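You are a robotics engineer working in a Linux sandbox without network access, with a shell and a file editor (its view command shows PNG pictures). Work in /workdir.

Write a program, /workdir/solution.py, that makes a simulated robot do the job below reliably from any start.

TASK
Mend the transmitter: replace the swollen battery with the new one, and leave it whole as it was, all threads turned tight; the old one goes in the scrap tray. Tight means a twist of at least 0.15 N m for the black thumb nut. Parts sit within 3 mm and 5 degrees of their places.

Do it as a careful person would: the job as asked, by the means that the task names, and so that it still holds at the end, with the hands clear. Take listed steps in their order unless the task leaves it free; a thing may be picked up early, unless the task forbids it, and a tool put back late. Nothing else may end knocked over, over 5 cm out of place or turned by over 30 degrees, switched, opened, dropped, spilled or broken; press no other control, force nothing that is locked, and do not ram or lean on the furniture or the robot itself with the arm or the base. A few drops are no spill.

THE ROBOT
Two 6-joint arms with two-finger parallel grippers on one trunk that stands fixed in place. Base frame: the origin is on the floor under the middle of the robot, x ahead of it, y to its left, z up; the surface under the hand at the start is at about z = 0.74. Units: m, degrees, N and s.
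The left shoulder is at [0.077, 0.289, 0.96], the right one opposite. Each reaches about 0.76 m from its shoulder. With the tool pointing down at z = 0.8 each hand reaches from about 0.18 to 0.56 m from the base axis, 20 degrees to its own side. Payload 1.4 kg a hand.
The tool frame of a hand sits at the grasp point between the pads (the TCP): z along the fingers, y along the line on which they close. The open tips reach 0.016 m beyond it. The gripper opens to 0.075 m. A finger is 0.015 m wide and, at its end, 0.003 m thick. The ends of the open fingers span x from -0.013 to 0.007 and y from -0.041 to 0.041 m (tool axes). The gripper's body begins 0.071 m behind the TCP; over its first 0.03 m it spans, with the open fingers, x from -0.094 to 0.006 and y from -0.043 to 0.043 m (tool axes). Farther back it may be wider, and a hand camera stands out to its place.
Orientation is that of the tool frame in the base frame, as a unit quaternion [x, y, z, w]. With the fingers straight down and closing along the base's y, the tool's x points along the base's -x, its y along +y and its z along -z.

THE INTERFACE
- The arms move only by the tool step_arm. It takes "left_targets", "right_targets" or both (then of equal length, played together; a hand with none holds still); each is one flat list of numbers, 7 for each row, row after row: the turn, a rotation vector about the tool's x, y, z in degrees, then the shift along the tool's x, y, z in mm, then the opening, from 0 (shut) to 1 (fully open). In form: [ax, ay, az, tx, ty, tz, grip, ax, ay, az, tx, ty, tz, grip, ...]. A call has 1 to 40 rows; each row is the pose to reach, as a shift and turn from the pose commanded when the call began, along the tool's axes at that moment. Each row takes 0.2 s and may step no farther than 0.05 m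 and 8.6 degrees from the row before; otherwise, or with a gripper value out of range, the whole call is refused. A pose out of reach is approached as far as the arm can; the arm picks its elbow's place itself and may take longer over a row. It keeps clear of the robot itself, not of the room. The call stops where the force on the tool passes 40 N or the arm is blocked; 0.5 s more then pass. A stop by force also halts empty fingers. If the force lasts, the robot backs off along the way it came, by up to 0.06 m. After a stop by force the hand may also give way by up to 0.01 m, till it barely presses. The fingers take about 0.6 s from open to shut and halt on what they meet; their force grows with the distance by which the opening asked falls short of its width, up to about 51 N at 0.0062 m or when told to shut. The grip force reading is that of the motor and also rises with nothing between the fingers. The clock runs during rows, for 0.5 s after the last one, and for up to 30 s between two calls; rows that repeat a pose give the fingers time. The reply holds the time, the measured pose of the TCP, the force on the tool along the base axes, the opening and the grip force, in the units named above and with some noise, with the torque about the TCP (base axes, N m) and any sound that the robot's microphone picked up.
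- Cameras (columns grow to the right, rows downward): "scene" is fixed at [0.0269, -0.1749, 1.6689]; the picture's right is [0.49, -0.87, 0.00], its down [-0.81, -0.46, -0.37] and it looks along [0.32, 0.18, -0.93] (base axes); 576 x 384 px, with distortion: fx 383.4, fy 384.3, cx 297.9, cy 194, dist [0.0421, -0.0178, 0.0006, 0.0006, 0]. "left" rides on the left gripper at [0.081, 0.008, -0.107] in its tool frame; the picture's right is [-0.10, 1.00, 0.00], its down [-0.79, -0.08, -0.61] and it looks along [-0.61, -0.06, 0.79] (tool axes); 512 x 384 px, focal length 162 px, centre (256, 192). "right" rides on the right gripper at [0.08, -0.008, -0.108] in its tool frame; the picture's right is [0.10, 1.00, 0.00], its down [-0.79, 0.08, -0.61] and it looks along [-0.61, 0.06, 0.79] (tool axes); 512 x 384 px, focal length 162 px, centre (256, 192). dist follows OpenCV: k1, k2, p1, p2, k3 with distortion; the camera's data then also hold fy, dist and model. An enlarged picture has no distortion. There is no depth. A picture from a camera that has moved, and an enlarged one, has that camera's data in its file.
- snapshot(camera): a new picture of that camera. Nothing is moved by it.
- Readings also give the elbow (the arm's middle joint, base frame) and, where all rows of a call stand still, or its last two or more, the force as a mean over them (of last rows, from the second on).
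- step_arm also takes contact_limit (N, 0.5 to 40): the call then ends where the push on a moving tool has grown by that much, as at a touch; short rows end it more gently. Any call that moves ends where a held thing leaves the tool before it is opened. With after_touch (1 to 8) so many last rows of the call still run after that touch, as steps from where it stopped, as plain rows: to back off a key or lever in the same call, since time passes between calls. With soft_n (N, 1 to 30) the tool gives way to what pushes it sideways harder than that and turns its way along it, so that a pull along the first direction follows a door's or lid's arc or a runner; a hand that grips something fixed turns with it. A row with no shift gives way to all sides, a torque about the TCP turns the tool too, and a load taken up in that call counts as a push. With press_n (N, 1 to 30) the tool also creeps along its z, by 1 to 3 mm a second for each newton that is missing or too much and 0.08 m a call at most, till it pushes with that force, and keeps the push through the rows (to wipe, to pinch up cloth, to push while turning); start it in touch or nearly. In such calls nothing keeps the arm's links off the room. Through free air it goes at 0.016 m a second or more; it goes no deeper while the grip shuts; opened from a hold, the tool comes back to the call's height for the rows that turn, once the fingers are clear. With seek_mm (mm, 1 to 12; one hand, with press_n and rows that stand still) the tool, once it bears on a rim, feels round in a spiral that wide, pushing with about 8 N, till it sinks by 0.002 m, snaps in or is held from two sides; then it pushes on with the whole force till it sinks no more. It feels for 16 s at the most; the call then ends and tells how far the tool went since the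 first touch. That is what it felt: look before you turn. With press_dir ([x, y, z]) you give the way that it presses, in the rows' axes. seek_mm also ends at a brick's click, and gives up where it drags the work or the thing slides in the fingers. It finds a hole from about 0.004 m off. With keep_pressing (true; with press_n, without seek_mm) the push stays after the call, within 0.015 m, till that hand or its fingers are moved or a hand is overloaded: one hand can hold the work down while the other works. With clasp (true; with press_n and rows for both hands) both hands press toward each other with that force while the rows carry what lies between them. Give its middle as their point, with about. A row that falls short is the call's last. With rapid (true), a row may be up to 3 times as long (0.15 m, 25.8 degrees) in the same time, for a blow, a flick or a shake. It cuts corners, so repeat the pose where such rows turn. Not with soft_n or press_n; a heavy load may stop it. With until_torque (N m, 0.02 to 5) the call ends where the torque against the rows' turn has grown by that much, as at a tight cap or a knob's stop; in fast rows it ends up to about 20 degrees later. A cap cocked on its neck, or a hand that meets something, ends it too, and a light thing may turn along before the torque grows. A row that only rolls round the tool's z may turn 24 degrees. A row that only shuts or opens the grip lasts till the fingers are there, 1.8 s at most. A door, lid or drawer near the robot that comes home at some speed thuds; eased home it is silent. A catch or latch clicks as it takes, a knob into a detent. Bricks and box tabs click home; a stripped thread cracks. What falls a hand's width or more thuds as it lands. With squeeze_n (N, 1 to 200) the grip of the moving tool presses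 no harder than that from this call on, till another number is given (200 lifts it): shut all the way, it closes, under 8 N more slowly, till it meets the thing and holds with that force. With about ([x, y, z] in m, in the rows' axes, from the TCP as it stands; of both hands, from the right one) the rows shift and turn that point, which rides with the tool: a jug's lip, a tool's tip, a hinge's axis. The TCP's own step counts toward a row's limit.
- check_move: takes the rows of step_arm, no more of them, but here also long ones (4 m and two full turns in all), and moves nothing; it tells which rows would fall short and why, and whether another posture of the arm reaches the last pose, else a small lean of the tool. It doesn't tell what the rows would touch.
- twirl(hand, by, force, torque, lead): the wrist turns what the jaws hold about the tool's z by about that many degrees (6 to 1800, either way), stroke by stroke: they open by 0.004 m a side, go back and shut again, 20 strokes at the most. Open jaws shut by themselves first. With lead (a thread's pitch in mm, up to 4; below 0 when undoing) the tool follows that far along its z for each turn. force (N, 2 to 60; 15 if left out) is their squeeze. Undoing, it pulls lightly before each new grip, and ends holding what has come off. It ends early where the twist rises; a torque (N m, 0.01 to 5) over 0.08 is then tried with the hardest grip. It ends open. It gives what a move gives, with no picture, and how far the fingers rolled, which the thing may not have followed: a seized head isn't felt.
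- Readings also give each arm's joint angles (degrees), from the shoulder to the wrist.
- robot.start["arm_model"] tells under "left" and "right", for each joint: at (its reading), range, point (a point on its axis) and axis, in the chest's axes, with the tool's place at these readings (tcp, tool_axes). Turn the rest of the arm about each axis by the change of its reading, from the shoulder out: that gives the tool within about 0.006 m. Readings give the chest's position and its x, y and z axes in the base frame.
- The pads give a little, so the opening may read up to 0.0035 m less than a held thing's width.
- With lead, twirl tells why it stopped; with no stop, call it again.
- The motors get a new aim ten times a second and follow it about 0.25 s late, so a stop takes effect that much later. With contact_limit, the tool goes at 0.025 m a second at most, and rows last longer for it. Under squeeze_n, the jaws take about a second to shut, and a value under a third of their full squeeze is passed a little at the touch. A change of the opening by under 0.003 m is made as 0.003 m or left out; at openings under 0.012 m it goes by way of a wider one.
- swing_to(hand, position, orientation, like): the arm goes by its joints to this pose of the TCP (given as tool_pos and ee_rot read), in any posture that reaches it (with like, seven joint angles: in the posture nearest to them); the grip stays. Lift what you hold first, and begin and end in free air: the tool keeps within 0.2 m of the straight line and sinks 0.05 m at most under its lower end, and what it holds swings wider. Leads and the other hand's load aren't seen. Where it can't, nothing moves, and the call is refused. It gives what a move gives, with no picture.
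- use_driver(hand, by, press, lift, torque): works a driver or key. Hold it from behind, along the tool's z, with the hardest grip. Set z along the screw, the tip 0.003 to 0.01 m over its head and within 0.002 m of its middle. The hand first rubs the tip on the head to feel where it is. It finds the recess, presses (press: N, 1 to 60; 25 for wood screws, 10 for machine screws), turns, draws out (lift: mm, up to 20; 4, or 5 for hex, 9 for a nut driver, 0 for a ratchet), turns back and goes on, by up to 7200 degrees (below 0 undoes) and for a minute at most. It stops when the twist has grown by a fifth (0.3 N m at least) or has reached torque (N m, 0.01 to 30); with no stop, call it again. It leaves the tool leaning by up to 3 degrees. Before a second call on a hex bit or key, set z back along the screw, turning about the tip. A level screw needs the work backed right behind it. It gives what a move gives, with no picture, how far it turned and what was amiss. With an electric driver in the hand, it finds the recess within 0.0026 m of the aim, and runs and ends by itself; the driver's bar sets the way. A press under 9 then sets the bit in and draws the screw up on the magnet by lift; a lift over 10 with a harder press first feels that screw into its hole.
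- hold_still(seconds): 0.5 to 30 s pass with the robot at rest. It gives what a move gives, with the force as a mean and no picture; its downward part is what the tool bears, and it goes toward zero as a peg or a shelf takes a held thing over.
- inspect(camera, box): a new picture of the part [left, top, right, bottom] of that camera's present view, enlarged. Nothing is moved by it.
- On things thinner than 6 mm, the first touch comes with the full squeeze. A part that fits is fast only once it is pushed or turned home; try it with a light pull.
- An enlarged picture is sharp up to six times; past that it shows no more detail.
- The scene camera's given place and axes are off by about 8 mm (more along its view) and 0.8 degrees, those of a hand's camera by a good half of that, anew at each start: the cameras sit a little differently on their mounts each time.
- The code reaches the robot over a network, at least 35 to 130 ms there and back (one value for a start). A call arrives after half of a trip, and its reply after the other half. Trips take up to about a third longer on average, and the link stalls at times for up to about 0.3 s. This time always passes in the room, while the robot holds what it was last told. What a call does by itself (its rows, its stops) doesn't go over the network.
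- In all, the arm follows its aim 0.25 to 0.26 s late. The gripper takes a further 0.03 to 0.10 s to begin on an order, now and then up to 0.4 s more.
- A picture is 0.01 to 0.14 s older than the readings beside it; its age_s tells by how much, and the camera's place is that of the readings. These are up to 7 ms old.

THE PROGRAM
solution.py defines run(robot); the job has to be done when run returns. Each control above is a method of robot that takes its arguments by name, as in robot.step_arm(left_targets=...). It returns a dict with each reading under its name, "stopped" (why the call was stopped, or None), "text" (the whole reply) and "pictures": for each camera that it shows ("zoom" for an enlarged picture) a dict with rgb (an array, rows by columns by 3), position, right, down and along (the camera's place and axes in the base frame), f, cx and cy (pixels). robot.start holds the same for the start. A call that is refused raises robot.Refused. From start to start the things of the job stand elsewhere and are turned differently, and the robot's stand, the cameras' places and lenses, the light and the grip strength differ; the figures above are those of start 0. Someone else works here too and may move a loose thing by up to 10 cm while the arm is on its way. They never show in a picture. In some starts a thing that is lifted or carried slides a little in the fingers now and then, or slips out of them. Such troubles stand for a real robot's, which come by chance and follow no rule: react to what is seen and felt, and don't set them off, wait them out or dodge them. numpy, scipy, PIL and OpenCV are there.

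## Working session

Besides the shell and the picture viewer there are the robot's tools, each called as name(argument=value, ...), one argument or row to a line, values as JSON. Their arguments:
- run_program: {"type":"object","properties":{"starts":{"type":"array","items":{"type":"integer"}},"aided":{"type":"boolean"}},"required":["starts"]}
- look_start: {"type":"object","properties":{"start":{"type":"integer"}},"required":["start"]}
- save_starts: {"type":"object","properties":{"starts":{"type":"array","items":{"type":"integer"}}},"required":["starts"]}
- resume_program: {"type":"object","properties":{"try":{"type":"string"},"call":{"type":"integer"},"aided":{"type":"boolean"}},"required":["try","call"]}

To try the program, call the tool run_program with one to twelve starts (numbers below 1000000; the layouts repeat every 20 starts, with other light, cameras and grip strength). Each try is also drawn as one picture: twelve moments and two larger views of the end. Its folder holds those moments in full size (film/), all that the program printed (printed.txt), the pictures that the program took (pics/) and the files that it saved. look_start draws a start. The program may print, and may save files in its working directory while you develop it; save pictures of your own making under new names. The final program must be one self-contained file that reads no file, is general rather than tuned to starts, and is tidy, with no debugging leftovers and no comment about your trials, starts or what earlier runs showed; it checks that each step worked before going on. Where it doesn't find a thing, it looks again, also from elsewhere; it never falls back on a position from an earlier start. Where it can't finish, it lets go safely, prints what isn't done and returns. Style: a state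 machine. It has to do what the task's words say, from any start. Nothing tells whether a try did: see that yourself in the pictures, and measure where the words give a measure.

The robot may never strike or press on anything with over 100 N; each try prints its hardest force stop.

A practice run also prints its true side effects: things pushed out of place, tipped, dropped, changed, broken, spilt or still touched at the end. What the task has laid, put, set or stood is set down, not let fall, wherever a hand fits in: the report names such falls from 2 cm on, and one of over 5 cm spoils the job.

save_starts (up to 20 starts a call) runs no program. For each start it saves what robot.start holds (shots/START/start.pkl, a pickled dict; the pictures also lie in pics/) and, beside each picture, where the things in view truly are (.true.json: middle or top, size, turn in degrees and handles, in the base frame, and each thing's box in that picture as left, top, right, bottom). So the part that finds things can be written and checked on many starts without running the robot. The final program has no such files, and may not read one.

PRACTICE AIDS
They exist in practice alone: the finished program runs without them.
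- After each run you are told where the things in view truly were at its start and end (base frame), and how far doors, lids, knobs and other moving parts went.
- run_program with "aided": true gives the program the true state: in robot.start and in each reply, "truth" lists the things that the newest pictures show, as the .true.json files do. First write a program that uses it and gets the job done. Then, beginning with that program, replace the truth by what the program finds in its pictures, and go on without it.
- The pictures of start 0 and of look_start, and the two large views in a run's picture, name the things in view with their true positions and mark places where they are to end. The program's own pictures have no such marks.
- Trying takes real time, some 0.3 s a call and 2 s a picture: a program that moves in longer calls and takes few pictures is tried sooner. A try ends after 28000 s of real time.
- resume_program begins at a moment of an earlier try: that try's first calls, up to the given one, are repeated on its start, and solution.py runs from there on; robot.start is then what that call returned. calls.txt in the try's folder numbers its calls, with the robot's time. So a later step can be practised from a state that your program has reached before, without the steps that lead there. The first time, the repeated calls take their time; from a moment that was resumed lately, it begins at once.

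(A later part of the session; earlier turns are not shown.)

run_program(
  starts=[2,3,4,5,7,9,10,11,12,15,16,17],
  aided=true,
)

```text
start 2: the program ran to its end; ended at 988 s after 859 calls; force stops 0; side effects: none; picture: runs/027_start2/film.png
truly, at the start (base frame, m): transmitter housing middle [0.419, 0.285, 0.766], turned -118.0 degrees; screen board middle [0.386, 0.303, 0.774], turned -118.0 degrees; orange key pad middle [0.358, 0.317, 0.776], turned -118.0 degrees; white face plate middle [0.386, 0.303, 0.785], turned -118.0 degrees; new battery middle [0.497, 0.026, 0.749], turned -138.0 degrees; black thumb nut middle [0.38, 0.376, 0.786], turned -118.0 degrees; black thumb nut middle [0.322, 0.266, 0.786], turned -118.0 degrees; blue stick knob middle [0.427, 0.347, 0.79], turned -118.0 degrees; blue stick knob middle [0.374, 0.244, 0.79], turned -118.0 degrees; scrap top [0.464, -0.15, 0.744], turned 33.0 degrees; scrap tray middle [0.464, -0.15, 0.754], turned 33.0 degrees
truly, at the end (base frame, m): transmitter housing middle [0.413, 0.29, 0.766], turned -114.0 degrees; screen board middle [0.379, 0.306, 0.774], turned -114.0 degrees; orange key pad middle [0.35, 0.319, 0.776], turned -114.0 degrees; white face plate middle [0.38, 0.306, 0.785], turned -114.0 degrees; black thumb nut middle [0.368, 0.379, 0.786], turned -76.0 degrees; black thumb nut middle [0.317, 0.266, 0.786], turned -101.0 degrees; blue stick knob middle [0.418, 0.352, 0.79], turned -114.0 degrees; blue stick knob middle [0.37, 0.246, 0.79], turned -116.0 degrees; swollen battery middle [0.461, -0.151, 0.753], turned 179.0 degrees; scrap top [0.464, -0.15, 0.744], turned 33.0 degrees; scrap tray middle [0.464, -0.15, 0.754], turned 33.0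 degrees
1 51. ]
 853  ## step_arm ['heard: snap']
 853     . l t977 [366.1 252.6 796.1 y97.8 t0.4] F [-2.2 -1.2 13.2] Mz -0.02 w23.8 lead [-0.2   3.43  1.59 -2.59 -3.21 -0.24]
 854     . l t978 [365.9 253.0 796.8 y97.8 t0.3] F [-1.5 -0.9  3.8] Mz 0.04 w23.6 lead [-0.16  1.09 -0.19 -0.19 -0.61 -0.13]
        truth blue stick knob [418. 352. 790.] yaw -114.0 tilt 0 rel [-58.7  16.9  50. ]
        truth blue stick knob [370. 246. 790.] yaw -116.0 tilt 0 rel [57.7 16.1 50. ]
 855 == release t=978 cpu=30 stick knob seat
 856     . l t979 [365.9 252.6 796.5 y97.7 t0.4] F [-0.4  0.1  0.1] Mz 0.02 w37.6 lead [-0.2   0.89 -0.14 -0.12 -0.22 -0.03]
 857     . l t980 [365.9 253.4 826.2 y97.8 t0.4] F [ 0.3 -0.6 -0.8] Mz 0.0 w37.6 lead [-0.3  -0.4  -0.81  0.49 -0.24  0.02]
 857 == plan t=980 cpu=30 stick knob seat
 857 == finish t=980 cpu=30 stick knob seat
 858     . l t982 [365.7 252.5 826.7 y97.6 t0.4] F [ 1.7  0.2 -0.4] Mz 0.01 w49.7 lead [-0.12 -0.33 -0.61  0.24 -0.26  0.06]
 859     . l t988 [267.7 398.1 960.4 y-155.1 t10.2] F [ 0.5 -0.1 -0.9] Mz -0.03 w49.7 lead [-0.06 -0.14 -0.83  0.44  0.24  0.82]
 859 == report t=988 cpu=30 stick knob seat
The battery is changed and the transmitter is whole.

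start 3: the program ran to its end; ended at 786 s after 625 calls; force stops 0; side effects: none; picture: runs/027_start3/film.png
truly, at the start (base frame, m): transmitter housing middle [0.325, 0.171, 0.766], turned -134.0 degrees; screen board middle [0.298, 0.197, 0.774], turned -134.0 degrees; orange key pad middle [0.275, 0.219, 0.776], turned -134.0 degrees; white face plate middle [0.298, 0.197, 0.785], turned -134.0 degrees; new battery middle [0.597, -0.078, 0.749], turned -121.0 degrees; black thumb nut middle [0.313, 0.27, 0.786], turned -134.0 degrees; black thumb nut middle [0.226, 0.181, 0.786], turned -134.0 degrees; blue stick knob middle [0.35, 0.228, 0.79], turned -134.0 degrees; blue stick knob middle [0.269, 0.144, 0.79], turned -134.0 degrees; scrap top [0.285, -0.17, 0.744], turned -90.0 degrees; scrap tray middle [0.285, -0.17, 0.754], turned -90.0 degrees; leaflet middle [0.63, 0.213, 0.873], turned -85.0 degrees
truly, at the end (base frame, m): transmitter housing middle [0.368, 0.169, 0.766], turned -159.0 degrees; screen board middle [0.354, 0.204, 0.774], turned -159.0 degrees; orange key pad middle [0.343, 0.234, 0.776], turned -159.0 degrees; white face plate middle [0.355, 0.204, 0.785], turned -159.0 degrees; black thumb nut middle [0.345, 0.526, 0.747], turned -23.0 degrees; blue stick knob middle [0.432, 0.339, 0.749], turned -176.0 degrees; blue stick knob middle [0.339, 0.467, 0.749], turned -83.0 degrees; swollen battery middle [0.284, -0.17, 0.753], turned 167.0 degrees; scrap top [0.285, -0.17, 0.744], turned -90.0 degrees; leaflet middle [0.63, 0.213, 0.873], turned -85.0 degrees
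 ] at [446.7 142.3 711.1 y0.0 t0.1] lean [-2.6  3.5  0.1] lift -1.1
 620    fit thumb nut q=0.22 d [ 3.8 -6.  -8.8] [-0. -0.  0.] at [351.8 89.0 731.2 y0.0 t0.0] lean [-2.6  3.5  0.1] lift -1.1
 620    fit thumb nut q=0.30 d [ 1.3 -4.7 -7.2] [-0.  0. -0.] at [341.9 68.1 758.0 y-0.0 t0.0] lean [-2.6  3.5  0.1] lift -1.1
 620    fit thumb nut q=0.39 d [  9.2 -26.6  -0.2] [-0.   0.1 -0. ] at [364.5 90.4 714.7 y-0.0 t0.1] lean [-2.6  3.5  0.1] lift -1.1
 621     . r t783 [354.3 -378.6 1023.1 y165.4 t11.3] F [0.9 0.3 1.8] Mz -0.04 w75.0 lead [-0.28 -0.58  0.07  0.1   0.23  0.1 ]
 623    fit thumb nut q=0.40 d [ 2.4  3.9 -6.8] [-0.   0.1 -0. ] at [459.6 110.1 733.2 y-0.0 t0.1] lean [-2.6  3.5  0.1] lift -1.1
 623    fit thumb nut q=0.40 d [ -4.5 -13.1   8.6] [ 0.1  0.  -3. ] at [438.4 60.5 773.9 y-3.0 t0.1] lean [-2.6  3.5  0.1] lift -1.1
 623    fit thumb nut q=0.37 d [ 3.5 -0.5 -1.1] [-0.  0. -0.] at [475.0 138.3 713.6 y-0.0 t0.0] lean [-2.6  3.5  0.1] lift -1.1
 624     . r t786 [230.2 -545.2 1020.5 y124.8 t9.4] F [ 1.7 -0.1  0. ] Mz 0.03 w75.0 lead [-0.3  -0.84  0.72  0.11  0.27 -0.29]
approach: the thumb nut is nowhere to be seen
 625 == recover t=786 cpu=36 thumb nut seat
STOPPED

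start 4: the program ran to its end; ended at 1054 s after 884 calls; force stops 0; side effects: none; picture: runs/027_start4/film.png
truly, at the start (base frame, m): transmitter housing middle [0.498, 0.125, 0.766], turned -130.0 degrees; screen board middle [0.469, 0.149, 0.774], turned -130.0 degrees; orange key pad middle [0.445, 0.17, 0.776], turned -130.0 degrees; white face plate middle [0.469, 0.149, 0.785], turned -130.0 degrees; new battery middle [0.546, -0.11, 0.749], turned -69.0 degrees; black thumb nut middle [0.479, 0.222, 0.786], turned -130.0 degrees; black thumb nut middle [0.398, 0.128, 0.786], turned -130.0 degrees; blue stick knob middle [0.519, 0.183, 0.79], turned -130.0 degrees; blue stick knob middle [0.444, 0.095, 0.79], turned -130.0 degrees; scrap top [0.385, -0.27, 0.744], turned -90.0 degrees; scrap tray middle [0.385, -0.27, 0.754], turned -90.0 degrees
truly, at the end (base frame, m): transmitter housing middle [0.492, 0.134, 0.766], turned -128.0 degrees; screen board middle [0.462, 0.157, 0.774], turned -128.0 degrees; orange key pad middle [0.437, 0.177, 0.776], turned -128.0 degrees; white face plate middle [0.463, 0.157, 0.785], turned -128.0 degrees; black thumb nut middle [0.469, 0.231, 0.786], turned -93.0 degrees; black thumb nut middle [0.393, 0.133, 0.786], turned -65.0 degrees; blue stick knob middle [0.511, 0.193, 0.79], turned -131.0 degrees; blue stick knob middle [0.44, 0.102, 0.79], turned -128.0 degrees; swollen battery middle [0.381, -0.272, 0.753], turned 165.0 degrees; scrap top [0.385, -0.27, 0.744], turned -90.0 degrees; scrap tray middle [0.385, -0.27, 0.754], turned -90.0 degrees
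1. ]
 878  ## step_arm ['heard: snap']
 878     . l t1041 [439.0 103.5 794.0 y49.5 t0.4] F [ 0.2  0.  19.5] Mz 0.01 w23.6 lead [-0.01  6.18  3.18  1.37 -4.31  0.2 ]
 879     . l t1042 [441.2 102.5 796.9 y49.4 t0.4] F [ 1.8 -1.7  3.1] Mz 0.02 w23.6 lead [ 0.08  1.01  0.31  0.76 -0.9   0.15]
        truth blue stick knob [511. 193. 790.] yaw -131.0 tilt 0 rel [-58.2  16.1  50. ]
        truth blue stick knob [440. 102. 790.] yaw -128.0 tilt 0 rel [57.2 16.2 50. ]
 880 == release t=1042 cpu=31 stick knob seat
 881     . l t1044 [439.7 102.7 796.0 y49.4 t0.2] F [0.5 0.4 0.8] Mz 0.0 w37.6 lead [ 0.1   0.6   0.16  0.36 -0.39  0.14]
 882     . l t1045 [439.2 103.5 825.6 y49.5 t0.3] F [-1.   1.3 -0.7] Mz 0.01 w37.6 lead [ 0.01 -0.78 -1.12  0.74 -0.27  0.18]
 882 == plan t=1045 cpu=31 stick knob seat
 882 == finish t=1045 cpu=31 stick knob seat
 883     . l t1046 [439.5 102.7 827.0 y49.4 t0.5] F [ 0.6 -0.5 -0.7] Mz 0.01 w49.6 lead [ 0.1  -0.59 -0.74  0.52 -0.33  0.13]
 884     . l t1054 [268.3 398.3 961.7 y-155.4 t10.5] F [2.3 0.3 1. ] Mz -0.03 w49.6 lead [ 0.05 -0.51  0.31  0.55  0.52  0.94]
 884 == report t=1054 cpu=31 stick knob seat
The battery is changed and the transmitter is whole.

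start 5: the program ran to its end; ended at 1009 s after 855 calls; force stops 0; side effects: none; picture: runs/027_start5/film.png
truly, at the start (base frame, m): transmitter housing middle [0.52, 0.254, 0.766], turned -134.0 degrees; screen board middle [0.493, 0.28, 0.774], turned -134.0 degrees; orange key pad middle [0.47, 0.302, 0.776], turned -134.0 degrees; white face plate middle [0.493, 0.28, 0.785], turned -134.0 degrees; new battery middle [0.552, -0.16, 0.749], turned 168.0 degrees; black thumb nut middle [0.507, 0.352, 0.786], turned -134.0 degrees; black thumb nut middle [0.421, 0.264, 0.786], turned -134.0 degrees; blue stick knob middle [0.545, 0.31, 0.79], turned -134.0 degrees; blue stick knob middle [0.464, 0.227, 0.79], turned -134.0 degrees; scrap top [0.351, -0.043, 0.744], turned 54.0 degrees; scrap tray middle [0.351, -0.043, 0.754], turned 54.0 degrees
truly, at the end (base frame, m): transmitter housing middle [0.509, 0.26, 0.766], turned -130.0 degrees; screen board middle [0.48, 0.285, 0.774], turned -130.0 degrees; orange key pad middle [0.456, 0.305, 0.776], turned -130.0 degrees; white face plate middle [0.48, 0.284, 0.785], turned -131.0 degrees; black thumb nut middle [0.49, 0.358, 0.786], turned -77.0 degrees; black thumb nut middle [0.409, 0.264, 0.786], turned -115.0 degrees; blue stick knob middle [0.53, 0.318, 0.79], turned -130.0 degrees; blue stick knob middle [0.455, 0.23, 0.79], turned -127.0 degrees; swollen battery middle [0.347, -0.047, 0.753], turned 137.0 degrees; scrap top [0.351, -0.043, 0.744], turned 54.0 degrees; scrap tray middle [0.351, -0.043, 0.754], turned 54.0 degrees
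]
 849  ## step_arm ['heard: snap']
 849     . l t998 [455.7 224.5 793.5 y76.7 t0.2] F [ 1.8  0.7 20.8] Mz -0.02 w23.6 lead [ 0.    5.79  3.43  0.02 -5.2   0.04]
 850     . l t999 [456.8 226.4 796.3 y76.8 t0.4] F [-0.2 -0.6  5. ] Mz -0.02 w23.6 lead [-0.09  1.02  0.82 -0.11 -0.62  0.05]
        truth blue stick knob [530. 318. 790.] yaw -130.0 tilt 0 rel [-57.9  16.3  50. ]
        truth blue stick knob [455. 230. 790.] yaw -127.0 tilt 0 rel [57.7 15.4 50. ]
 851 == release t=999 cpu=29 stick knob seat
 852     . l t1000 [455.1 227.4 795.1 y76.9 t0.4] F [ 0.2 -0.3  1.2] Mz 0.0 w37.6 lead [-0.18  0.68  0.5  -0.09 -0.06  0.01]
 853     . l t1002 [457.2 226.1 826.5 y76.8 t0.3] F [ 0.1 -1.  -1.1] Mz 0.02 w37.6 lead [-0.14 -0.86 -0.28  0.04  0.    0.14]
 853 == plan t=1002 cpu=29 stick knob seat
 853 == finish t=1002 cpu=29 stick knob seat
 854     . l t1003 [457.8 226.1 827.1 y76.8 t0.4] F [-0.6  0.3 -0.8] Mz 0.0 w49.6 lead [-0.14 -0.75 -0.26  0.1  -0.05  0.1 ]
 855     . l t1009 [268.6 396.8 960.6 y-155.1 t9.9] F [ 1.4 -0.2 -0.5] Mz -0.07 w49.6 lead [ 0.48 -0.93  1.01 -0.13  0.25 -0.05]
 855 == report t=1009 cpu=29 stick knob seat
The battery is changed and the transmitter is whole.

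start 7: the program ran to its end; ended at 1010 s after 841 calls; force stops 0; side effects: none; picture: runs/027_start7/film.png
truly, at the start (base frame, m): transmitter housing middle [0.452, 0.298, 0.766], turned -122.0 degrees; screen board middle [0.42, 0.318, 0.774], turned -122.0 degrees; orange key pad middle [0.393, 0.335, 0.776], turned -122.0 degrees; white face plate middle [0.42, 0.318, 0.785], turned -122.0 degrees; new battery middle [0.443, 0.093, 0.749], turned 94.0 degrees; black thumb nut middle [0.419, 0.392, 0.786], turned -122.0 degrees; black thumb nut middle [0.353, 0.287, 0.786], turned -122.0 degrees; blue stick knob middle [0.464, 0.359, 0.79], turned -122.0 degrees; blue stick knob middle [0.403, 0.261, 0.79], turned -122.0 degrees; scrap top [0.477, -0.092, 0.744], turned 91.0 degrees; scrap tray middle [0.477, -0.092, 0.754], turned 91.0 degrees
truly, at the end (base frame, m): transmitter housing middle [0.444, 0.306, 0.766], turned -119.0 degrees; screen board middle [0.411, 0.324, 0.774], turned -119.0 degrees; orange key pad middle [0.383, 0.339, 0.776], turned -119.0 degrees; white face plate middle [0.411, 0.324, 0.785], turned -119.0 degrees; black thumb nut middle [0.406, 0.398, 0.786], turned -120.0 degrees; black thumb nut middle [0.346, 0.289, 0.786], turned -36.0 degrees; blue stick knob middle [0.453, 0.367, 0.79], turned -118.0 degrees; blue stick knob middle [0.397, 0.266, 0.79], turned -120.0 degrees; swollen battery middle [0.479, -0.095, 0.753], turned -135.0 degrees; scrap top [0.477, -0.092, 0.744], turned 91.0 degrees; scrap tray middle [0.477, -0.092, 0.754], turned 91.0 degrees
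## step_arm ['heard: snap']
 835     . l t1001 [397.0 265.3 795.7 y-88.6 t0.7] F [ 1.2 -0.7 14.7] Mz 0.04 w23.8 lead [-0.09  3.6   2.08  0.15  3.27 -0.05]
 836     . l t1002 [397.6 263.9 796.9 y-88.8 t0.5] F [-0.6  0.4  3.4] Mz -0.02 w23.8 lead [ 0.    0.69  0.59 -0.06  0.6  -0.02]
        truth blue stick knob [453. 367. 790.] yaw -118.0 tilt 0 rel [-57.7  15.8  50. ]
        truth blue stick knob [397. 266. 790.] yaw -120.0 tilt 0 rel [57.8 15.8 50. ]
 837 == release t=1002 cpu=30 stick knob seat
 838     . l t1003 [396.0 263.4 796.1 y-88.8 t0.4] F [0.4 0.4 0.4] Mz 0.01 w37.6 lead [ 0.08  0.5   0.37 -0.17  0.31 -0.11]
 839     . l t1004 [395.0 264.3 825.1 y-88.8 t0.5] F [-0.3 -0.3 -0.2] Mz 0.04 w37.6 lead [-0.07 -0.68 -0.67  0.31  0.21  0.04]
 839 == plan t=1004 cpu=30 stick knob seat
 839 == finish t=1004 cpu=30 stick knob seat
 840     . l t1006 [395.6 264.3 825.9 y-88.7 t0.6] F [ 1.1  0.  -0.7] Mz -0.02 w49.5 lead [-0.05 -0.52 -0.33  0.08  0.18 -0.02]
 841     . l t1010 [269.9 397.2 961.2 y-155.3 t10.5] F [ 1.1 -0.8  1.2] Mz -0.01 w49.5 lead [ 0.27 -0.52  0.6   0.22 -0.28 -0.17]
 841 == report t=1010 cpu=30 stick knob seat
The battery is changed and the transmitter is whole.

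start 9: the program ran to its end; ended at 1087 s after 876 calls; force stops 0; side effects: none; picture: runs/027_start9/film.png
truly, at the start (base frame, m): transmitter housing middle [0.492, 0.048, 0.766], turned -99.0 degrees; screen board middle [0.455, 0.054, 0.774], turned -99.0 degrees; orange key pad middle [0.424, 0.059, 0.776], turned -99.0 degrees; white face plate middle [0.455, 0.054, 0.785], turned -99.0 degrees; new battery middle [0.323, 0.229, 0.749], turned 2.0 degrees; black thumb nut middle [0.425, 0.121, 0.786], turned -99.0 degrees; black thumb nut middle [0.406, -0.002, 0.786], turned -99.0 degrees; blue stick knob middle [0.48, 0.109, 0.79], turned -99.0 degrees; blue stick knob middle [0.462, -0.006, 0.79], turned -99.0 degrees; scrap top [0.335, -0.17, 0.744], turned -90.0 degrees; scrap tray middle [0.335, -0.17, 0.754], turned -90.0 degrees
truly, at the end (base frame, m): transmitter housing middle [0.492, 0.045, 0.766], turned -100.0 degrees; screen board middle [0.455, 0.051, 0.774], turned -100.0 degrees; orange key pad middle [0.424, 0.057, 0.776], turned -100.0 degrees; white face plate middle [0.456, 0.051, 0.785], turned -100.0 degrees; black thumb nut middle [0.426, 0.119, 0.786], turned -71.0 degrees; black thumb nut middle [0.405, -0.003, 0.786], turned -53.0 degrees; blue stick knob middle [0.481, 0.105, 0.79], turned -99.0 degrees; blue stick knob middle [0.461, -0.009, 0.79], turned -97.0 degrees; swollen battery middle [0.333, -0.173, 0.753], turned -152.0 degrees; scrap top [0.335, -0.17, 0.744], turned -90.0 degrees; scrap tray middle [0.335, -0.17, 0.754], turned -90.0 degrees
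0.22  0.53  0.48 -0.39 -0.28 -0.24]
 869     . l t1073 [376.9 101.0 798.3 y67.6 t0.3] F [ 0.5 -1.   1. ] Mz 0.05 w13.3 lead [ 0.08  0.54 -0.   -0.28 -0.19 -0.02]
 870     . l t1076 [453.1 48.8 799.6 y80.8 t0.5] F [-6.1  4.2 -2.1] Mz -0.01 w13.3 lead [ 0.08 -0.28 -1.85 -3.03  0.18  0.26]
 871    fit transmitter q=0.99 d [0.4 1.7 1.4] [ 0.2 -0.2  0.2] at [457.7 47.8 741.5 y-99.0 t0.7] lean [-0.7  1.5  0. ] lift -2.2
 872     . l t1078 [456.4 45.6 800.7 y80.9 t0.6] F [ 0.4 -0.4 -0.7] Mz 0.01 w30.2 lead [ 0.11 -0.27  0.27 -0.05  0.26  0.2 ]
 873     . l t1079 [457.1 46.1 843.0 y81.0 t0.4] F [-1.3  0.5 -0.6] Mz -0.03 w30.2 lead [ 0.01 -1.42  0.19  0.    0.24  0.2 ]
 874    fit transmitter q=1.00 d [-0.5 -1.6  0.2] [-0.8  0.  -0. ] at [455.5 48.7 740.2 y-99.0 t0.8] lean [-0.9  2.1  0. ] lift -3.7
 874 == finish t=1079 cpu=30 stick knob seat
 875     . l t1080 [456.8 46.1 843.5 y80.9 t1.3] F [ 3.1 -2.1  0.4] Mz 0.0 w42.3 lead [ 0.02 -0.4  -0.31  0.34  0.27  0.28]
 876     . l t1087 [270.7 398.6 961.4 y-155.3 t10.6] F [ 1.1 -0.2 -0.1] Mz -0.01 w42.3 lead [ 0.13 -0.75  0.56  0.48  0.47  0.9 ]
 876 == report t=1087 cpu=30 stick knob seat
The battery is changed and the transmitter is whole.

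start 10: the program ran to its end; ended at 989 s after 863 calls; force stops 0; side effects: none; picture: runs/027_start10/film.png
truly, at the start (base frame, m): transmitter housing middle [0.358, 0.094, 0.766], turned -24.0 degrees; screen board middle [0.343, 0.06, 0.774], turned -24.0 degrees; orange key pad middle [0.33, 0.03, 0.776], turned -24.0 degrees; white face plate middle [0.343, 0.06, 0.785], turned -24.0 degrees; new battery middle [0.523, -0.084, 0.749], turned 112.0 degrees; black thumb nut middle [0.27, 0.048, 0.786], turned -24.0 degrees; black thumb nut middle [0.384, -0.002, 0.786], turned -24.0 degrees; blue stick knob middle [0.296, 0.098, 0.79], turned -24.0 degrees; blue stick knob middle [0.403, 0.051, 0.79], turned -24.0 degrees; scrap top [0.285, -0.22, 0.744], turned -90.0 degrees; scrap tray middle [0.285, -0.22, 0.754], turned -90.0 degrees; leaflet middle [0.702, 0.135, 0.873], turned -93.0 degrees
truly, at the end (base frame, m): transmitter housing middle [0.357, 0.087, 0.766], turned -24.0 degrees; screen board middle [0.341, 0.053, 0.774], turned -24.0 degrees; orange key pad middle [0.328, 0.024, 0.776], turned -25.0 degrees; white face plate middle [0.341, 0.053, 0.785], turned -25.0 degrees; black thumb nut middle [0.269, 0.042, 0.786], turned 53.0 degrees; black thumb nut middle [0.382, -0.009, 0.786], turned -33.0 degrees; blue stick knob middle [0.295, 0.092, 0.79], turned -27.0 degrees; blue stick knob middle [0.401, 0.044, 0.79], turned -21.0 degrees; swollen battery middle [0.272, -0.22, 0.753], turned -14.0 degrees; scrap top [0.281, -0.218, 0.744], turned -90.0 degrees; scrap tray middle [0.281, -0.218, 0.754], turned -90.0 degrees
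] Mz 0.01 w29.7 lead [-0.15  0.55  0.01  0.4   0.46  0.48]
 856     . l t975 [350.8 116.1 798.5 y49.4 t0.2] F [0.1 0.3 1.6] Mz -0.02 w15.2 lead [-0.02  0.26 -0.01  0.46  0.29  0.21]
 857     . l t978 [335.4 50.6 799.3 y69.3 t0.5] F [-0.7  2.7 -2.6] Mz -0.12 w15.2 lead [-0.61 -0.06 -1.92 -1.04 -1.08  1.34]
 858    fit transmitter q=0.96 d [-0.2 -0.3  1.6] [ 0.   0.2 -0.1] at [336.1 52.2 741.3 y-20.8 t0.5] lean [0.7 0.5 0. ] lift 0.2
 859     . l t979 [338.7 47.5 798.4 y69.6 t1.0] F [ 1.3 -0.9  0.7] Mz 0.0 w30.4 lead [-0.22 -0.25  0.02  0.46 -0.22  0.15]
 860     . l t980 [337.2 49.4 842.9 y69.6 t0.9] F [-0.1 -0.1 -1.9] Mz 0.01 w30.4 lead [-0.18 -0.77 -1.03  0.98 -0.15  0.23]
 861    fit transmitter q=0.98 d [0.2 1.7 0.2] [0.2 0.2 0.2] at [337.0 54.2 740.2 y-20.5 t0.3] lean [1.1 0.7 0. ] lift -1.2
 861 == finish t=980 cpu=33 stick knob seat
 862     . l t982 [337.0 49.5 843.8 y69.6 t1.2] F [-0.2  0.  -0.7] Mz -0.04 w42.2 lead [-0.11 -0.63 -0.45  0.56 -0.14  0.23]
 863     . l t988 [267.9 396.7 960.4 y-155.0 t10.3] F [1.7 0.9 0.4] Mz -0.04 w42.2 lead [ 0.08 -0.58 -0.03  0.9   0.34  0.4 ]
 863 == report t=988 cpu=33 stick knob seat
The battery is changed and the transmitter is whole.

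start 11: the program ran to its end; ended at 1036 s after 834 calls; force stops 0; side effects: none; picture: runs/027_start11/film.png
truly, at the start (base frame, m): transmitter housing middle [0.475, 0.154, 0.766], turned -97.0 degrees; screen board middle [0.438, 0.159, 0.774], turned -97.0 degrees; orange key pad middle [0.406, 0.162, 0.776], turned -97.0 degrees; white face plate middle [0.438, 0.159, 0.785], turned -97.0 degrees; new battery middle [0.423, -0.048, 0.749], turned 150.0 degrees; black thumb nut middle [0.406, 0.225, 0.786], turned -97.0 degrees; black thumb nut middle [0.391, 0.102, 0.786], turned -97.0 degrees; blue stick knob middle [0.461, 0.214, 0.79], turned -97.0 degrees; blue stick knob middle [0.447, 0.099, 0.79], turned -97.0 degrees; scrap top [0.335, -0.22, 0.744], turned -90.0 degrees; scrap tray middle [0.335, -0.22, 0.754], turned -90.0 degrees
truly, at the end (base frame, m): transmitter housing middle [0.468, 0.154, 0.766], turned -98.0 degrees; screen board middle [0.431, 0.16, 0.774], turned -98.0 degrees; orange key pad middle [0.4, 0.165, 0.776], turned -98.0 degrees; white face plate middle [0.432, 0.16, 0.785], turned -98.0 degrees; black thumb nut middle [0.401, 0.227, 0.786], turned -77.0 degrees; black thumb nut middle [0.383, 0.104, 0.786], turned -58.0 degrees; blue stick knob middle [0.455, 0.215, 0.79], turned -68.0 degrees; blue stick knob middle [0.439, 0.1, 0.79], turned -32.0 degrees; swollen battery middle [0.328, -0.224, 0.753], turned -166.0 degrees; scrap top [0.335, -0.22, 0.744], turned -90.0 degrees; scrap tray middle [0.335, -0.22, 0.754], turned -90.0 degrees
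828  ## step_arm ['heard: snap']
 828     . l t1027 [438.7 101.9 793.0 y-126.8 t0.4] F [ 1.   0.4 21.2] Mz 0.01 w23.2 lead [-0.04  5.64  3.54 -1.9   4.63  0.14]
 829     . l t1028 [439.7 100.6 795.3 y-126.7 t0.2] F [ 0.7 -0.8  4.2] Mz 0.03 w23.2 lead [-0.1   0.56  0.9  -0.55  0.71  0.12]
        truth blue stick knob [455. 215. 790.] yaw -68.0 tilt 0 rel [-58.6  16.1  50. ]
        truth blue stick knob [439. 100. 790.] yaw -32.0 tilt 0 rel [57.5 16.3 50. ]
 830 == release t=1028 cpu=31 stick knob seat
 831     . l t1030 [443.1 98.1 795.6 y-126.6 t1.0] F [0.6 0.3 2.1] Mz 0.02 w38.2 lead [-0.02  0.4   0.78  0.38  0.41  0.01]
 832     . l t1031 [442.1 99.2 824.8 y-126.5 t1.0] F [ 0.1 -0.1 -0.5] Mz -0.01 w38.2 lead [-0.12 -0.93 -0.61  0.48  0.35 -0.  ]
 832 == plan t=1031 cpu=31 stick knob seat
 832 == finish t=1031 cpu=31 stick knob seat
 833     . l t1032 [442.1 99.0 824.9 y-126.6 t1.0] F [-0.1 -0.2 -0.4] Mz 0.01 w50.3 lead [-0.09 -0.94 -0.2   0.23  0.25  0.04]
 834     . l t1036 [269.4 396.8 959.5 y-155.1 t10.3] F [1.2 0.4 0.1] Mz 0.01 w50.3 lead [ 0.26 -0.88  0.5   0.63 -0.41 -0.38]
 834 == report t=1036 cpu=31 stick knob seat
The battery is changed and the transmitter is whole.

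start 12: the program ran to its end; ended at 982 s after 837 calls; force stops 0; side effects: none; picture: runs/027_start12/film.png
truly, at the start (base frame, m): transmitter housing middle [0.395, 0.196, 0.766], turned -114.0 degrees; screen board middle [0.361, 0.212, 0.774], turned -114.0 degrees; orange key pad middle [0.332, 0.225, 0.776], turned -114.0 degrees; white face plate middle [0.361, 0.212, 0.785], turned -114.0 degrees; new battery middle [0.441, -0.003, 0.749], turned 53.0 degrees; black thumb nut middle [0.35, 0.285, 0.786], turned -114.0 degrees; black thumb nut middle [0.299, 0.172, 0.786], turned -114.0 degrees; blue stick knob middle [0.399, 0.258, 0.79], turned -114.0 degrees; blue stick knob middle [0.351, 0.153, 0.79], turned -114.0 degrees; scrap top [0.285, -0.17, 0.744], turned -90.0 degrees; scrap tray middle [0.285, -0.17, 0.754], turned -90.0 degrees
truly, at the end (base frame, m): transmitter housing middle [0.384, 0.2, 0.766], turned -116.0 degrees; screen board middle [0.349, 0.217, 0.774], turned -116.0 degrees; orange key pad middle [0.321, 0.231, 0.776], turned -116.0 degrees; white face plate middle [0.35, 0.217, 0.785], turned -116.0 degrees; black thumb nut middle [0.342, 0.29, 0.786], turned -74.0 degrees; black thumb nut middle [0.287, 0.179, 0.786], turned -64.0 degrees; blue stick knob middle [0.39, 0.262, 0.79], turned -86.0 degrees; blue stick knob middle [0.339, 0.158, 0.79], turned -83.0 degrees; swollen battery middle [0.283, -0.173, 0.753], turned -48.0 degrees; scrap top [0.285, -0.17, 0.744], turned -90.0 degrees; scrap tray middle [0.285, -0.17, 0.754], turned -90.0 degrees
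[57.9 14.6 51. ]
 831  ## step_arm ['heard: snap']
 831     . l t972 [335.9 156.8 794.7 y95.7 t0.8] F [-0.2  0.3 19.8] Mz 0.01 w23.5 lead [-0.08  4.43  2.33 -2.31 -3.57  0.09]
 832     . l t973 [336.3 156.9 796.0 y95.6 t0.6] F [-3.   0.9  3.9] Mz -0.02 w23.5 lead [ 0.04  0.88  0.14 -0.45 -0.61  0.11]
        truth blue stick knob [390. 262. 790.] yaw -86.0 tilt 0 rel [-58.4  15.7  50. ]
        truth blue stick knob [339. 158. 790.] yaw -83.0 tilt 0 rel [57.5 15.5 50. ]
 833 == release t=973 cpu=30 stick knob seat
 834     . l t974 [337.0 156.4 795.4 y95.5 t0.7] F [0.2 0.7 1.3] Mz -0.02 w37.4 lead [ 0.04  0.62  0.06 -0.01 -0.28  0.16]
 835     . l t975 [339.8 154.9 827.4 y95.7 t1.4] F [ 0.   0.3 -2.2] Mz 0.0 w37.4 lead [-0.02 -0.64 -0.63  0.48 -0.22  0.09]
 835 == plan t=975 cpu=30 stick knob seat
 835 == finish t=975 cpu=30 stick knob seat
 836     . l t976 [340.2 154.7 828.6 y95.7 t1.4] F [-0.3  0.1 -0.9] Mz 0.04 w49.6 lead [-0.07 -0.58 -0.37 -0.13 -0.15  0.11]
 837     . l t982 [270.7 398.2 963.1 y-155.1 t10.8] F [0.3 0.2 0.4] Mz 0.0 w49.6 lead [ 0.45 -0.67 -0.39  0.24  0.34  0.47]
 837 == report t=982 cpu=30 stick knob seat
The battery is changed and the transmitter is whole.

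start 15: the program ran to its end; ended at 1096 s after 981 calls; force stops 0; side effects: none; picture: runs/027_start15/film.png
truly, at the start (base frame, m): transmitter housing middle [0.39, 0.045, 0.766], turned -87.0 degrees; screen board middle [0.353, 0.043, 0.774], turned -87.0 degrees; orange key pad middle [0.321, 0.041, 0.776], turned -87.0 degrees; white face plate middle [0.353, 0.043, 0.785], turned -87.0 degrees; new battery middle [0.632, -0.226, 0.749], turned -125.0 degrees; black thumb nut middle [0.31, 0.103, 0.786], turned -87.0 degrees; black thumb nut middle [0.316, -0.021, 0.786], turned -87.0 degrees; blue stick knob middle [0.366, 0.102, 0.79], turned -87.0 degrees; blue stick knob middle [0.372, -0.014, 0.79], turned -87.0 degrees; scrap top [0.335, -0.27, 0.744], turned -90.0 degrees; scrap tray middle [0.335, -0.27, 0.754], turned -90.0 degrees; leaflet middle [0.652, 0.127, 0.873], turned -84.0 degrees
truly, at the end (base frame, m): transmitter housing middle [0.377, 0.049, 0.766], turned -91.0 degrees; screen board middle [0.339, 0.05, 0.774], turned -91.0 degrees; orange key pad middle [0.308, 0.051, 0.776], turned -91.0 degrees; white face plate middle [0.339, 0.05, 0.785], turned -91.0 degrees; black thumb nut middle [0.301, 0.112, 0.786], turned -74.0 degrees; black thumb nut middle [0.298, -0.012, 0.786], turned -65.0 degrees; blue stick knob middle [0.357, 0.107, 0.79], turned -123.0 degrees; blue stick knob middle [0.355, -0.009, 0.79], turned -90.0 degrees; swollen battery middle [0.331, -0.271, 0.753], turned -138.0 degrees; scrap top [0.335, -0.27, 0.744], turned -90.0 degrees; scrap tray middle [0.335, -0.27, 0.754], turned -90.0 degrees
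ep_arm ['heard: snap']
 975     . l t1087 [347.8 -25.4 793.5 y-146.9 t0.9] F [ 1.8 -2.4 18. ] Mz -0.01 w23.8 lead [-0.08  5.99  3.84  1.2   5.57 -0.62]
 976     . l t1088 [349.2 -25.9 797.4 y-146.9 t0.5] F [-2.5  0.8  1.4] Mz 0.01 w23.8 lead [-0.21  1.17  0.74 -0.09  0.67 -0.39]
        truth blue stick knob [357. 107. 790.] yaw -123.0 tilt 0 rel [-57.6  16.5  50. ]
        truth blue stick knob [354.  -9. 790.] yaw -90.0 tilt 1 rel [58.4 15.5 50. ]
 977 == release t=1088 cpu=32 stick knob seat
 978     . l t1089 [348.3 -25.7 797.4 y-147.0 t0.6] F [-0.8 -0.2  0.4] Mz 0.02 w37.8 lead [-0.14  0.74  0.57 -0.2   0.52 -0.37]
 979     . l t1090 [349.8 -26.0 827.5 y-147.2 t0.6] F [-1.2  1.  -0.8] Mz 0.06 w37.8 lead [-0.17 -1.06  0.14 -0.04  0.3  -0.14]
 979 == plan t=1090 cpu=32 stick knob seat
 979 == finish t=1090 cpu=32 stick knob seat
 980     . l t1092 [349.8 -26.3 829.3 y-147.3 t0.7] F [-1.6  0.8 -0.5] Mz 0.01 w49.7 lead [-0.14 -0.85  0.46 -0.44  0.31 -0.03]
 981     . l t1096 [270.4 397.5 961.3 y-155.1 t10.5] F [ 1.8  0.1 -0.3] Mz 0.03 w49.7 lead [ 0.42 -0.87  0.85  0.28 -0.3  -0.47]
 981 == report t=1096 cpu=33 stick knob seat
The battery is changed and the transmitter is whole.

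start 16: the program ran to its end; ended at 1022 s after 865 calls; force stops 0; side effects: none; picture: runs/027_start16/film.png
truly, at the start (base frame, m): transmitter housing middle [0.469, 0.117, 0.766], turned -35.0 degrees; screen board middle [0.448, 0.086, 0.774], turned -35.0 degrees; orange key pad middle [0.429, 0.06, 0.776], turned -35.0 degrees; white face plate middle [0.448, 0.086, 0.785], turned -35.0 degrees; new battery middle [0.484, -0.079, 0.749], turned 68.0 degrees; black thumb nut middle [0.374, 0.089, 0.786], turned -35.0 degrees; black thumb nut middle [0.475, 0.018, 0.786], turned -35.0 degrees; blue stick knob middle [0.409, 0.133, 0.79], turned -35.0 degrees; blue stick knob middle [0.504, 0.066, 0.79], turned -35.0 degrees; scrap top [0.385, -0.22, 0.744], turned -90.0 degrees; scrap tray middle [0.385, -0.22, 0.754], turned -90.0 degrees
truly, at the end (base frame, m): transmitter housing middle [0.475, 0.114, 0.766], turned -35.0 degrees; screen board middle [0.453, 0.083, 0.774], turned -35.0 degrees; orange key pad middle [0.434, 0.058, 0.776], turned -35.0 degrees; white face plate middle [0.453, 0.084, 0.785], turned -35.0 degrees; black thumb nut middle [0.38, 0.087, 0.786], turned -131.0 degrees; black thumb nut middle [0.481, 0.015, 0.786], turned 37.0 degrees; blue stick knob middle [0.415, 0.13, 0.79], turned -41.0 degrees; blue stick knob middle [0.51, 0.063, 0.79], turned -34.0 degrees; swollen battery middle [0.399, -0.224, 0.753], turned -87.0 degrees; scrap top [0.385, -0.222, 0.744], turned -90.0 degrees; scrap tray middle [0.385, -0.222, 0.754], turned -90.0 degrees
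 0.65 -0.46  0.37  0.18]
 858     . l t1010 [377.0 165.9 800.0 y-143.9 t0.1] F [-2.   1.2  0.7] Mz 0.01 w15.4 lead [ 0.05  0.31  0.69 -0.49  0.3   0.13]
 859     . l t1014 [452.8 82.6 801.4 y-124.0 t1.4] F [-4.1  2.4 -5.4] Mz -0.12 w15.4 lead [-0.39 -0.66 -1.37 -1.98 -1.34  0.87]
 860    fit transmitter q=0.99 d [-0.1 -0.4 -0.1] [ 0.1  0.1 -0.2] at [455.0 83.5 741.8 y-34.2 t1.4] lean [-0.  -2.7 -0. ] lift 0.8
 861     . l t1015 [454.9 81.9 801.4 y-124.1 t0.5] F [-0.8  0.9  0.5] Mz 0.01 w30.2 lead [-0.08 -0.61 -0.04 -0.45 -0.33  0.26]
 862     . l t1016 [454.9 82.4 843.4 y-124.1 t0.3] F [-0.6  1.4 -1.2] Mz 0.0 w30.2 lead [-0.12 -1.14 -0.31  0.32 -0.32  0.26]
 863    fit transmitter q=0.99 d [-1.6  0.7 -1.1] [-0.1  1.  -0.1] at [452.9 85.8 738.9 y-34.3 t1.0] lean [ 0.1 -1.3 -0. ] lift -1.0
 863 == finish t=1016 cpu=32 stick knob seat
 864     . l t1018 [455.3 82.2 845.8 y-124.1 t1.3] F [ 0.3  0.1 -0.9] Mz -0.01 w42.3 lead [-0.07 -0.72  0.01 -0.1  -0.29  0.19]
 865     . l t1022 [269.0 397.0 960.0 y-155.1 t10.1] F [ 1.4 -0.2  0.7] Mz 0.02 w42.3 lead [ 0.34 -0.72  0.76  0.23 -0.32 -0.43]
 865 == report t=1022 cpu=32 stick knob seat
The battery is changed and the transmitter is whole.

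start 17: the program ran to its end; ended at 920 s after 817 calls; force stops 0; side effects: none; picture: runs/027_start17/film.png
truly, at the start (base frame, m): transmitter housing middle [0.405, 0.304, 0.766], turned -93.0 degrees; screen board middle [0.368, 0.306, 0.774], turned -93.0 degrees; orange key pad middle [0.336, 0.307, 0.776], turned -93.0 degrees; white face plate middle [0.368, 0.306, 0.785], turned -93.0 degrees; new battery middle [0.242, 0.11, 0.749], turned -27.0 degrees; black thumb nut middle [0.33, 0.37, 0.786], turned -93.0 degrees; black thumb nut middle [0.325, 0.246, 0.786], turned -93.0 degrees; blue stick knob middle [0.386, 0.363, 0.79], turned -93.0 degrees; blue stick knob middle [0.381, 0.247, 0.79], turned -93.0 degrees; scrap top [0.48, -0.004, 0.744], turned -153.0 degrees; scrap tray middle [0.48, -0.004, 0.754], turned -153.0 degrees; leaflet middle [0.639, 0.326, 0.873], turned -88.0 degrees
truly, at the end (base frame, m): transmitter housing middle [0.399, 0.306, 0.766], turned -93.0 degrees; screen board middle [0.362, 0.308, 0.774], turned -92.0 degrees; orange key pad middle [0.33, 0.309, 0.776], turned -92.0 degrees; white face plate middle [0.362, 0.308, 0.785], turned -93.0 degrees; black thumb nut middle [0.324, 0.371, 0.786], turned -108.0 degrees; black thumb nut middle [0.319, 0.247, 0.786], turned -61.0 degrees; blue stick knob middle [0.38, 0.365, 0.79], turned -59.0 degrees; blue stick knob middle [0.375, 0.249, 0.79], turned -88.0 degrees; swollen battery middle [0.482, -0.008, 0.753], turned -134.0 degrees; scrap top [0.479, -0.005, 0.744], turned -153.0 degrees; leaflet middle [0.639, 0.326, 0.873], turned -88.0 degrees
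6.5 51. ]
 811  ## step_arm ['heard: snap']
 811     . l t910 [375.5 247.8 795.0 y84.8 t0.8] F [-0.3  1.1 19.1] Mz 0.0 w23.5 lead [-0.02  4.62  2.73 -1.93 -5.48 -0.03]
 812     . l t910 [376.6 248.7 796.0 y84.8 t0.5] F [ 0.  -0.1  4.7] Mz 0.02 w23.5 lead [ 0.01  0.66  0.58 -0.64 -0.96 -0.  ]
        truth blue stick knob [380. 365. 790.] yaw -59.0 tilt 0 rel [-57.9  15.4  50. ]
        truth blue stick knob [375. 249. 790.] yaw -88.0 tilt 0 rel [58.2 16.5 50. ]
 813 == release t=910 cpu=26 stick knob seat
 814     . l t911 [376.3 248.7 795.4 y84.8 t0.4] F [-0.6 -1.   0.4] Mz -0.02 w38.6 lead [ 0.02  0.51  0.41 -0.49 -0.49 -0.01]
 815     . l t912 [375.6 249.1 824.8 y84.8 t0.5] F [ 0.8  0.3 -1.2] Mz 0.0 w38.6 lead [-0.03 -0.71 -0.54  0.14 -0.39 -0.04]
 815 == plan t=912 cpu=26 stick knob seat
 815 == finish t=912 cpu=26 stick knob seat
 816     . l t914 [375.6 249.1 825.3 y84.8 t0.5] F [ 0.7 -0.6 -1.9] Mz -0.02 w50.5 lead [-0.06 -0.64 -0.39 -0.01 -0.34 -0.02]
 817     . l t920 [269.2 398.0 961.1 y-155.1 t10.1] F [ 0.2  0.8 -0.8] Mz -0.05 w50.5 lead [ 0.31 -0.82 -0.08 -0.08  0.22  0.4 ]
 817 == report t=920 cpu=26 stick knob seat
The battery is changed and the transmitter is whole.
```

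```bash
cd /workdir && ls && cp -r src bak/src_027 && cat states.sh show.sh && ./states.sh 027 | cut -c1-220 | head -80; wc -l src/*.py
```

```text
bak
build.sh
dev
lay.png
m.png
mont.py
old
pics
resume.sh
runs
shots
show.sh
solution.py
src
start0
states.sh
t
x
#!/bin/bash
# states.sh run_prefix: errands and troubles
for d in /workdir/runs/$1*; do echo "--- $(basename $d)"; grep -E "== (approach|slide|report|finish)|^[A-Za-z_ ]+: |Error|##" $d/printed.txt | grep -v -E "heard: (pop|snap)'\]|twist|torque" | sed -E 's/ cpu=[0-9]+//; s/== approach //; s/ +/ /g; s/(stick|thumb|face|screen|key) //; s/ battery//' | cut -c1-${2:-110} | awk '/^ ?[0-9]+ t=/{printf "%s;", $0; next} {print "\n   " $0}'; echo; done
#!/bin/bash
# show.sh run_dir from to [width]: compact log
awk -v a=$2 -v b=$3 '{ if ($1 ~ /^[0-9]+$/) n=$1; if (n>=a && n<=b) print }' /workdir/runs/$1/printed.txt | sed -E 's/ +/ /g; s/ lead \[.*//; s/ lean \[.*//; s/\[ /[/g' | cut -c1-${4:-130}
--- 027_start10

    28 == slide t=38 None
 40 t=53 knob table; 65 t=79 knob table; 89 t=106 nut table; 163 t=219 nut table; 243 t=340 plate table; 261 t=361 board table; 280 t=382 swollen tray; 307 t=412 new table; 326 t=437 new seat; 381 t=491 board seat; 428 t
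    848 == slide t=961 knob seat

    861 == finish t=980 knob seat

    863 == report t=988 knob seat

--- 027_start11
 27 t=39 knob table; 50 t=66 knob table; 75 t=102 nut table; 149 t=219 nut table; 222 t=345 plate table; 239 t=372 board table; 258 t=397 swollen table; 280 t=424 swollen tray; 285 t=437 swollen tray; 313 t=477 new seat;
    832 == finish t=1031 knob seat

    834 == report t=1036 knob seat

--- 027_start12
 26 t=37 knob table; 49 t=62 knob table; 71 t=86 nut table; 157 t=219 nut table; 237 t=344 plate table; 253 t=366 board table; 272 t=391 swollen tray; 296 t=418 new table; 318 t=457 new seat; 378 t=505 board seat; 422 t=
    835 == finish t=975 knob seat

    837 == report t=982 knob seat

--- 027_start15
 26 t=37 knob table; 50 t=61 knob table; 76 t=90 nut table; 162 t=221 nut table; 237 t=346 plate table; 258 t=374 board table; 277 t=397 swollen tray; 280 t=405 swollen tray; 311 t=436 new seat;
    380 ## step_arm ["right hand out of reach, approached as far as the arm can: row 2 (row 2: the arm would meet

    384 ## step_arm ["right hand out of reach, approached as far as the arm can: row 3 (row 3: the arm would meet

    388 ## step_arm ["right hand out of reach, approached as far as the arm can: row 2 (row 2: the arm would meet
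 395 t=496 new seat; 398 t=507 new seat; 418 t=524 new seat; 438 t=540 new seat; 457 t=556 board seat; 511 t=594 plate seat; 565 t=639 nut seat; 621 t=681 nut seat; 706 t=811 nut seat; 755 t=853 nut seat; 844 t=987 knob 
    979 == finish t=1090 knob seat

    981 == report t=1096 knob seat

--- 027_start16

    28 == slide t=38 None
 40 t=55 knob table; 63 t=78 knob table; 85 t=99 nut table; 157 t=216 nut table; 236 t=340 plate table; 254 t=363 board table; 273 t=386 swollen tray; 298 t=421 new table; 317 t=444 new seat; 367 t=498 board seat; 415 t=
    850 == slide t=996 knob seat

    863 == finish t=1016 knob seat

    865 == report t=1022 knob seat

--- 027_start17
 23 t=33 knob table; 44 t=55 knob table; 67 t=77 nut table; 147 t=199 nut table; 228 t=329 plate table; 246 t=356 board table; 265 t=378 swollen tray; 291 t=405 new seat; 341 t=444 board seat; 381 t=471 plate seat; 436 t
    815 == finish t=912 knob seat

    817 == report t=920 knob seat

--- 027_start2
 27 t=37 knob table; 49 t=61 knob table; 72 t=85 nut table; 160 t=217 nut table; 232 t=335 plate table; 252 t=364 board table; 269 t=384 swollen table; 290 t=407 swollen tray; 309 t=436 new seat; 366 t=487 board seat; 41
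    857 == finish t=980 knob seat

    859 == report t=988 knob seat

--- 027_start3

    27 == slide t=36 None
 40 t=49 knob table; 64 t=72 knob table; 89 t=99 nut table; 186 t=246 nut table; 263 t=363 plate table; 281 t=394 board table; 299 t=424 swollen tray;
   set_down: something lies under the swollen
 335 t=472 swollen tray; 358 t=505 new table; 378 t=533 new seat; 432 t=578 board seat; 482 t=624 plate seat; 537 t=672 nut seat;
   approach: the nut is nowhere to be seen
 567 t=712 nut seat;
   approach: the nut is nowhere to be seen
 599 t=753 nut seat;
   approach: the nut is nowhere to be seen

--- 027_start4
 26 t=37 knob table; 51 t=66 knob table; 73 t=96 nut table; 161 t=232 nut table; 239 t=352 plate table; 260 t=382 board table; 281 t=410 swollen table; 308 t=445 swollen tray; 328 t=475 new table; 347 t=500 new seat; 392
    882 == finish t=1045 knob seat

    884 == report t=1054 knob seat

--- 027_start5
 25 t=35 knob table; 48 t=62 knob table; 71 t=84 nut table; 167 t=234 nut table; 251 t=369 plate table; 268 t=394 board table; 290 t=418 swollen tray; 313 t=443 new table; 330 t=474 new seat; 374 t=516 board seat; 422 t=
    853 == finish t=1002 knob seat

    855 == report t=1009 knob seat

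  346 src/arm.py
   97 src/dbg.py
  112 src/geo.py
  764 src/job.py
  213 src/see.py
  234 src/things.py
 1766 total
```

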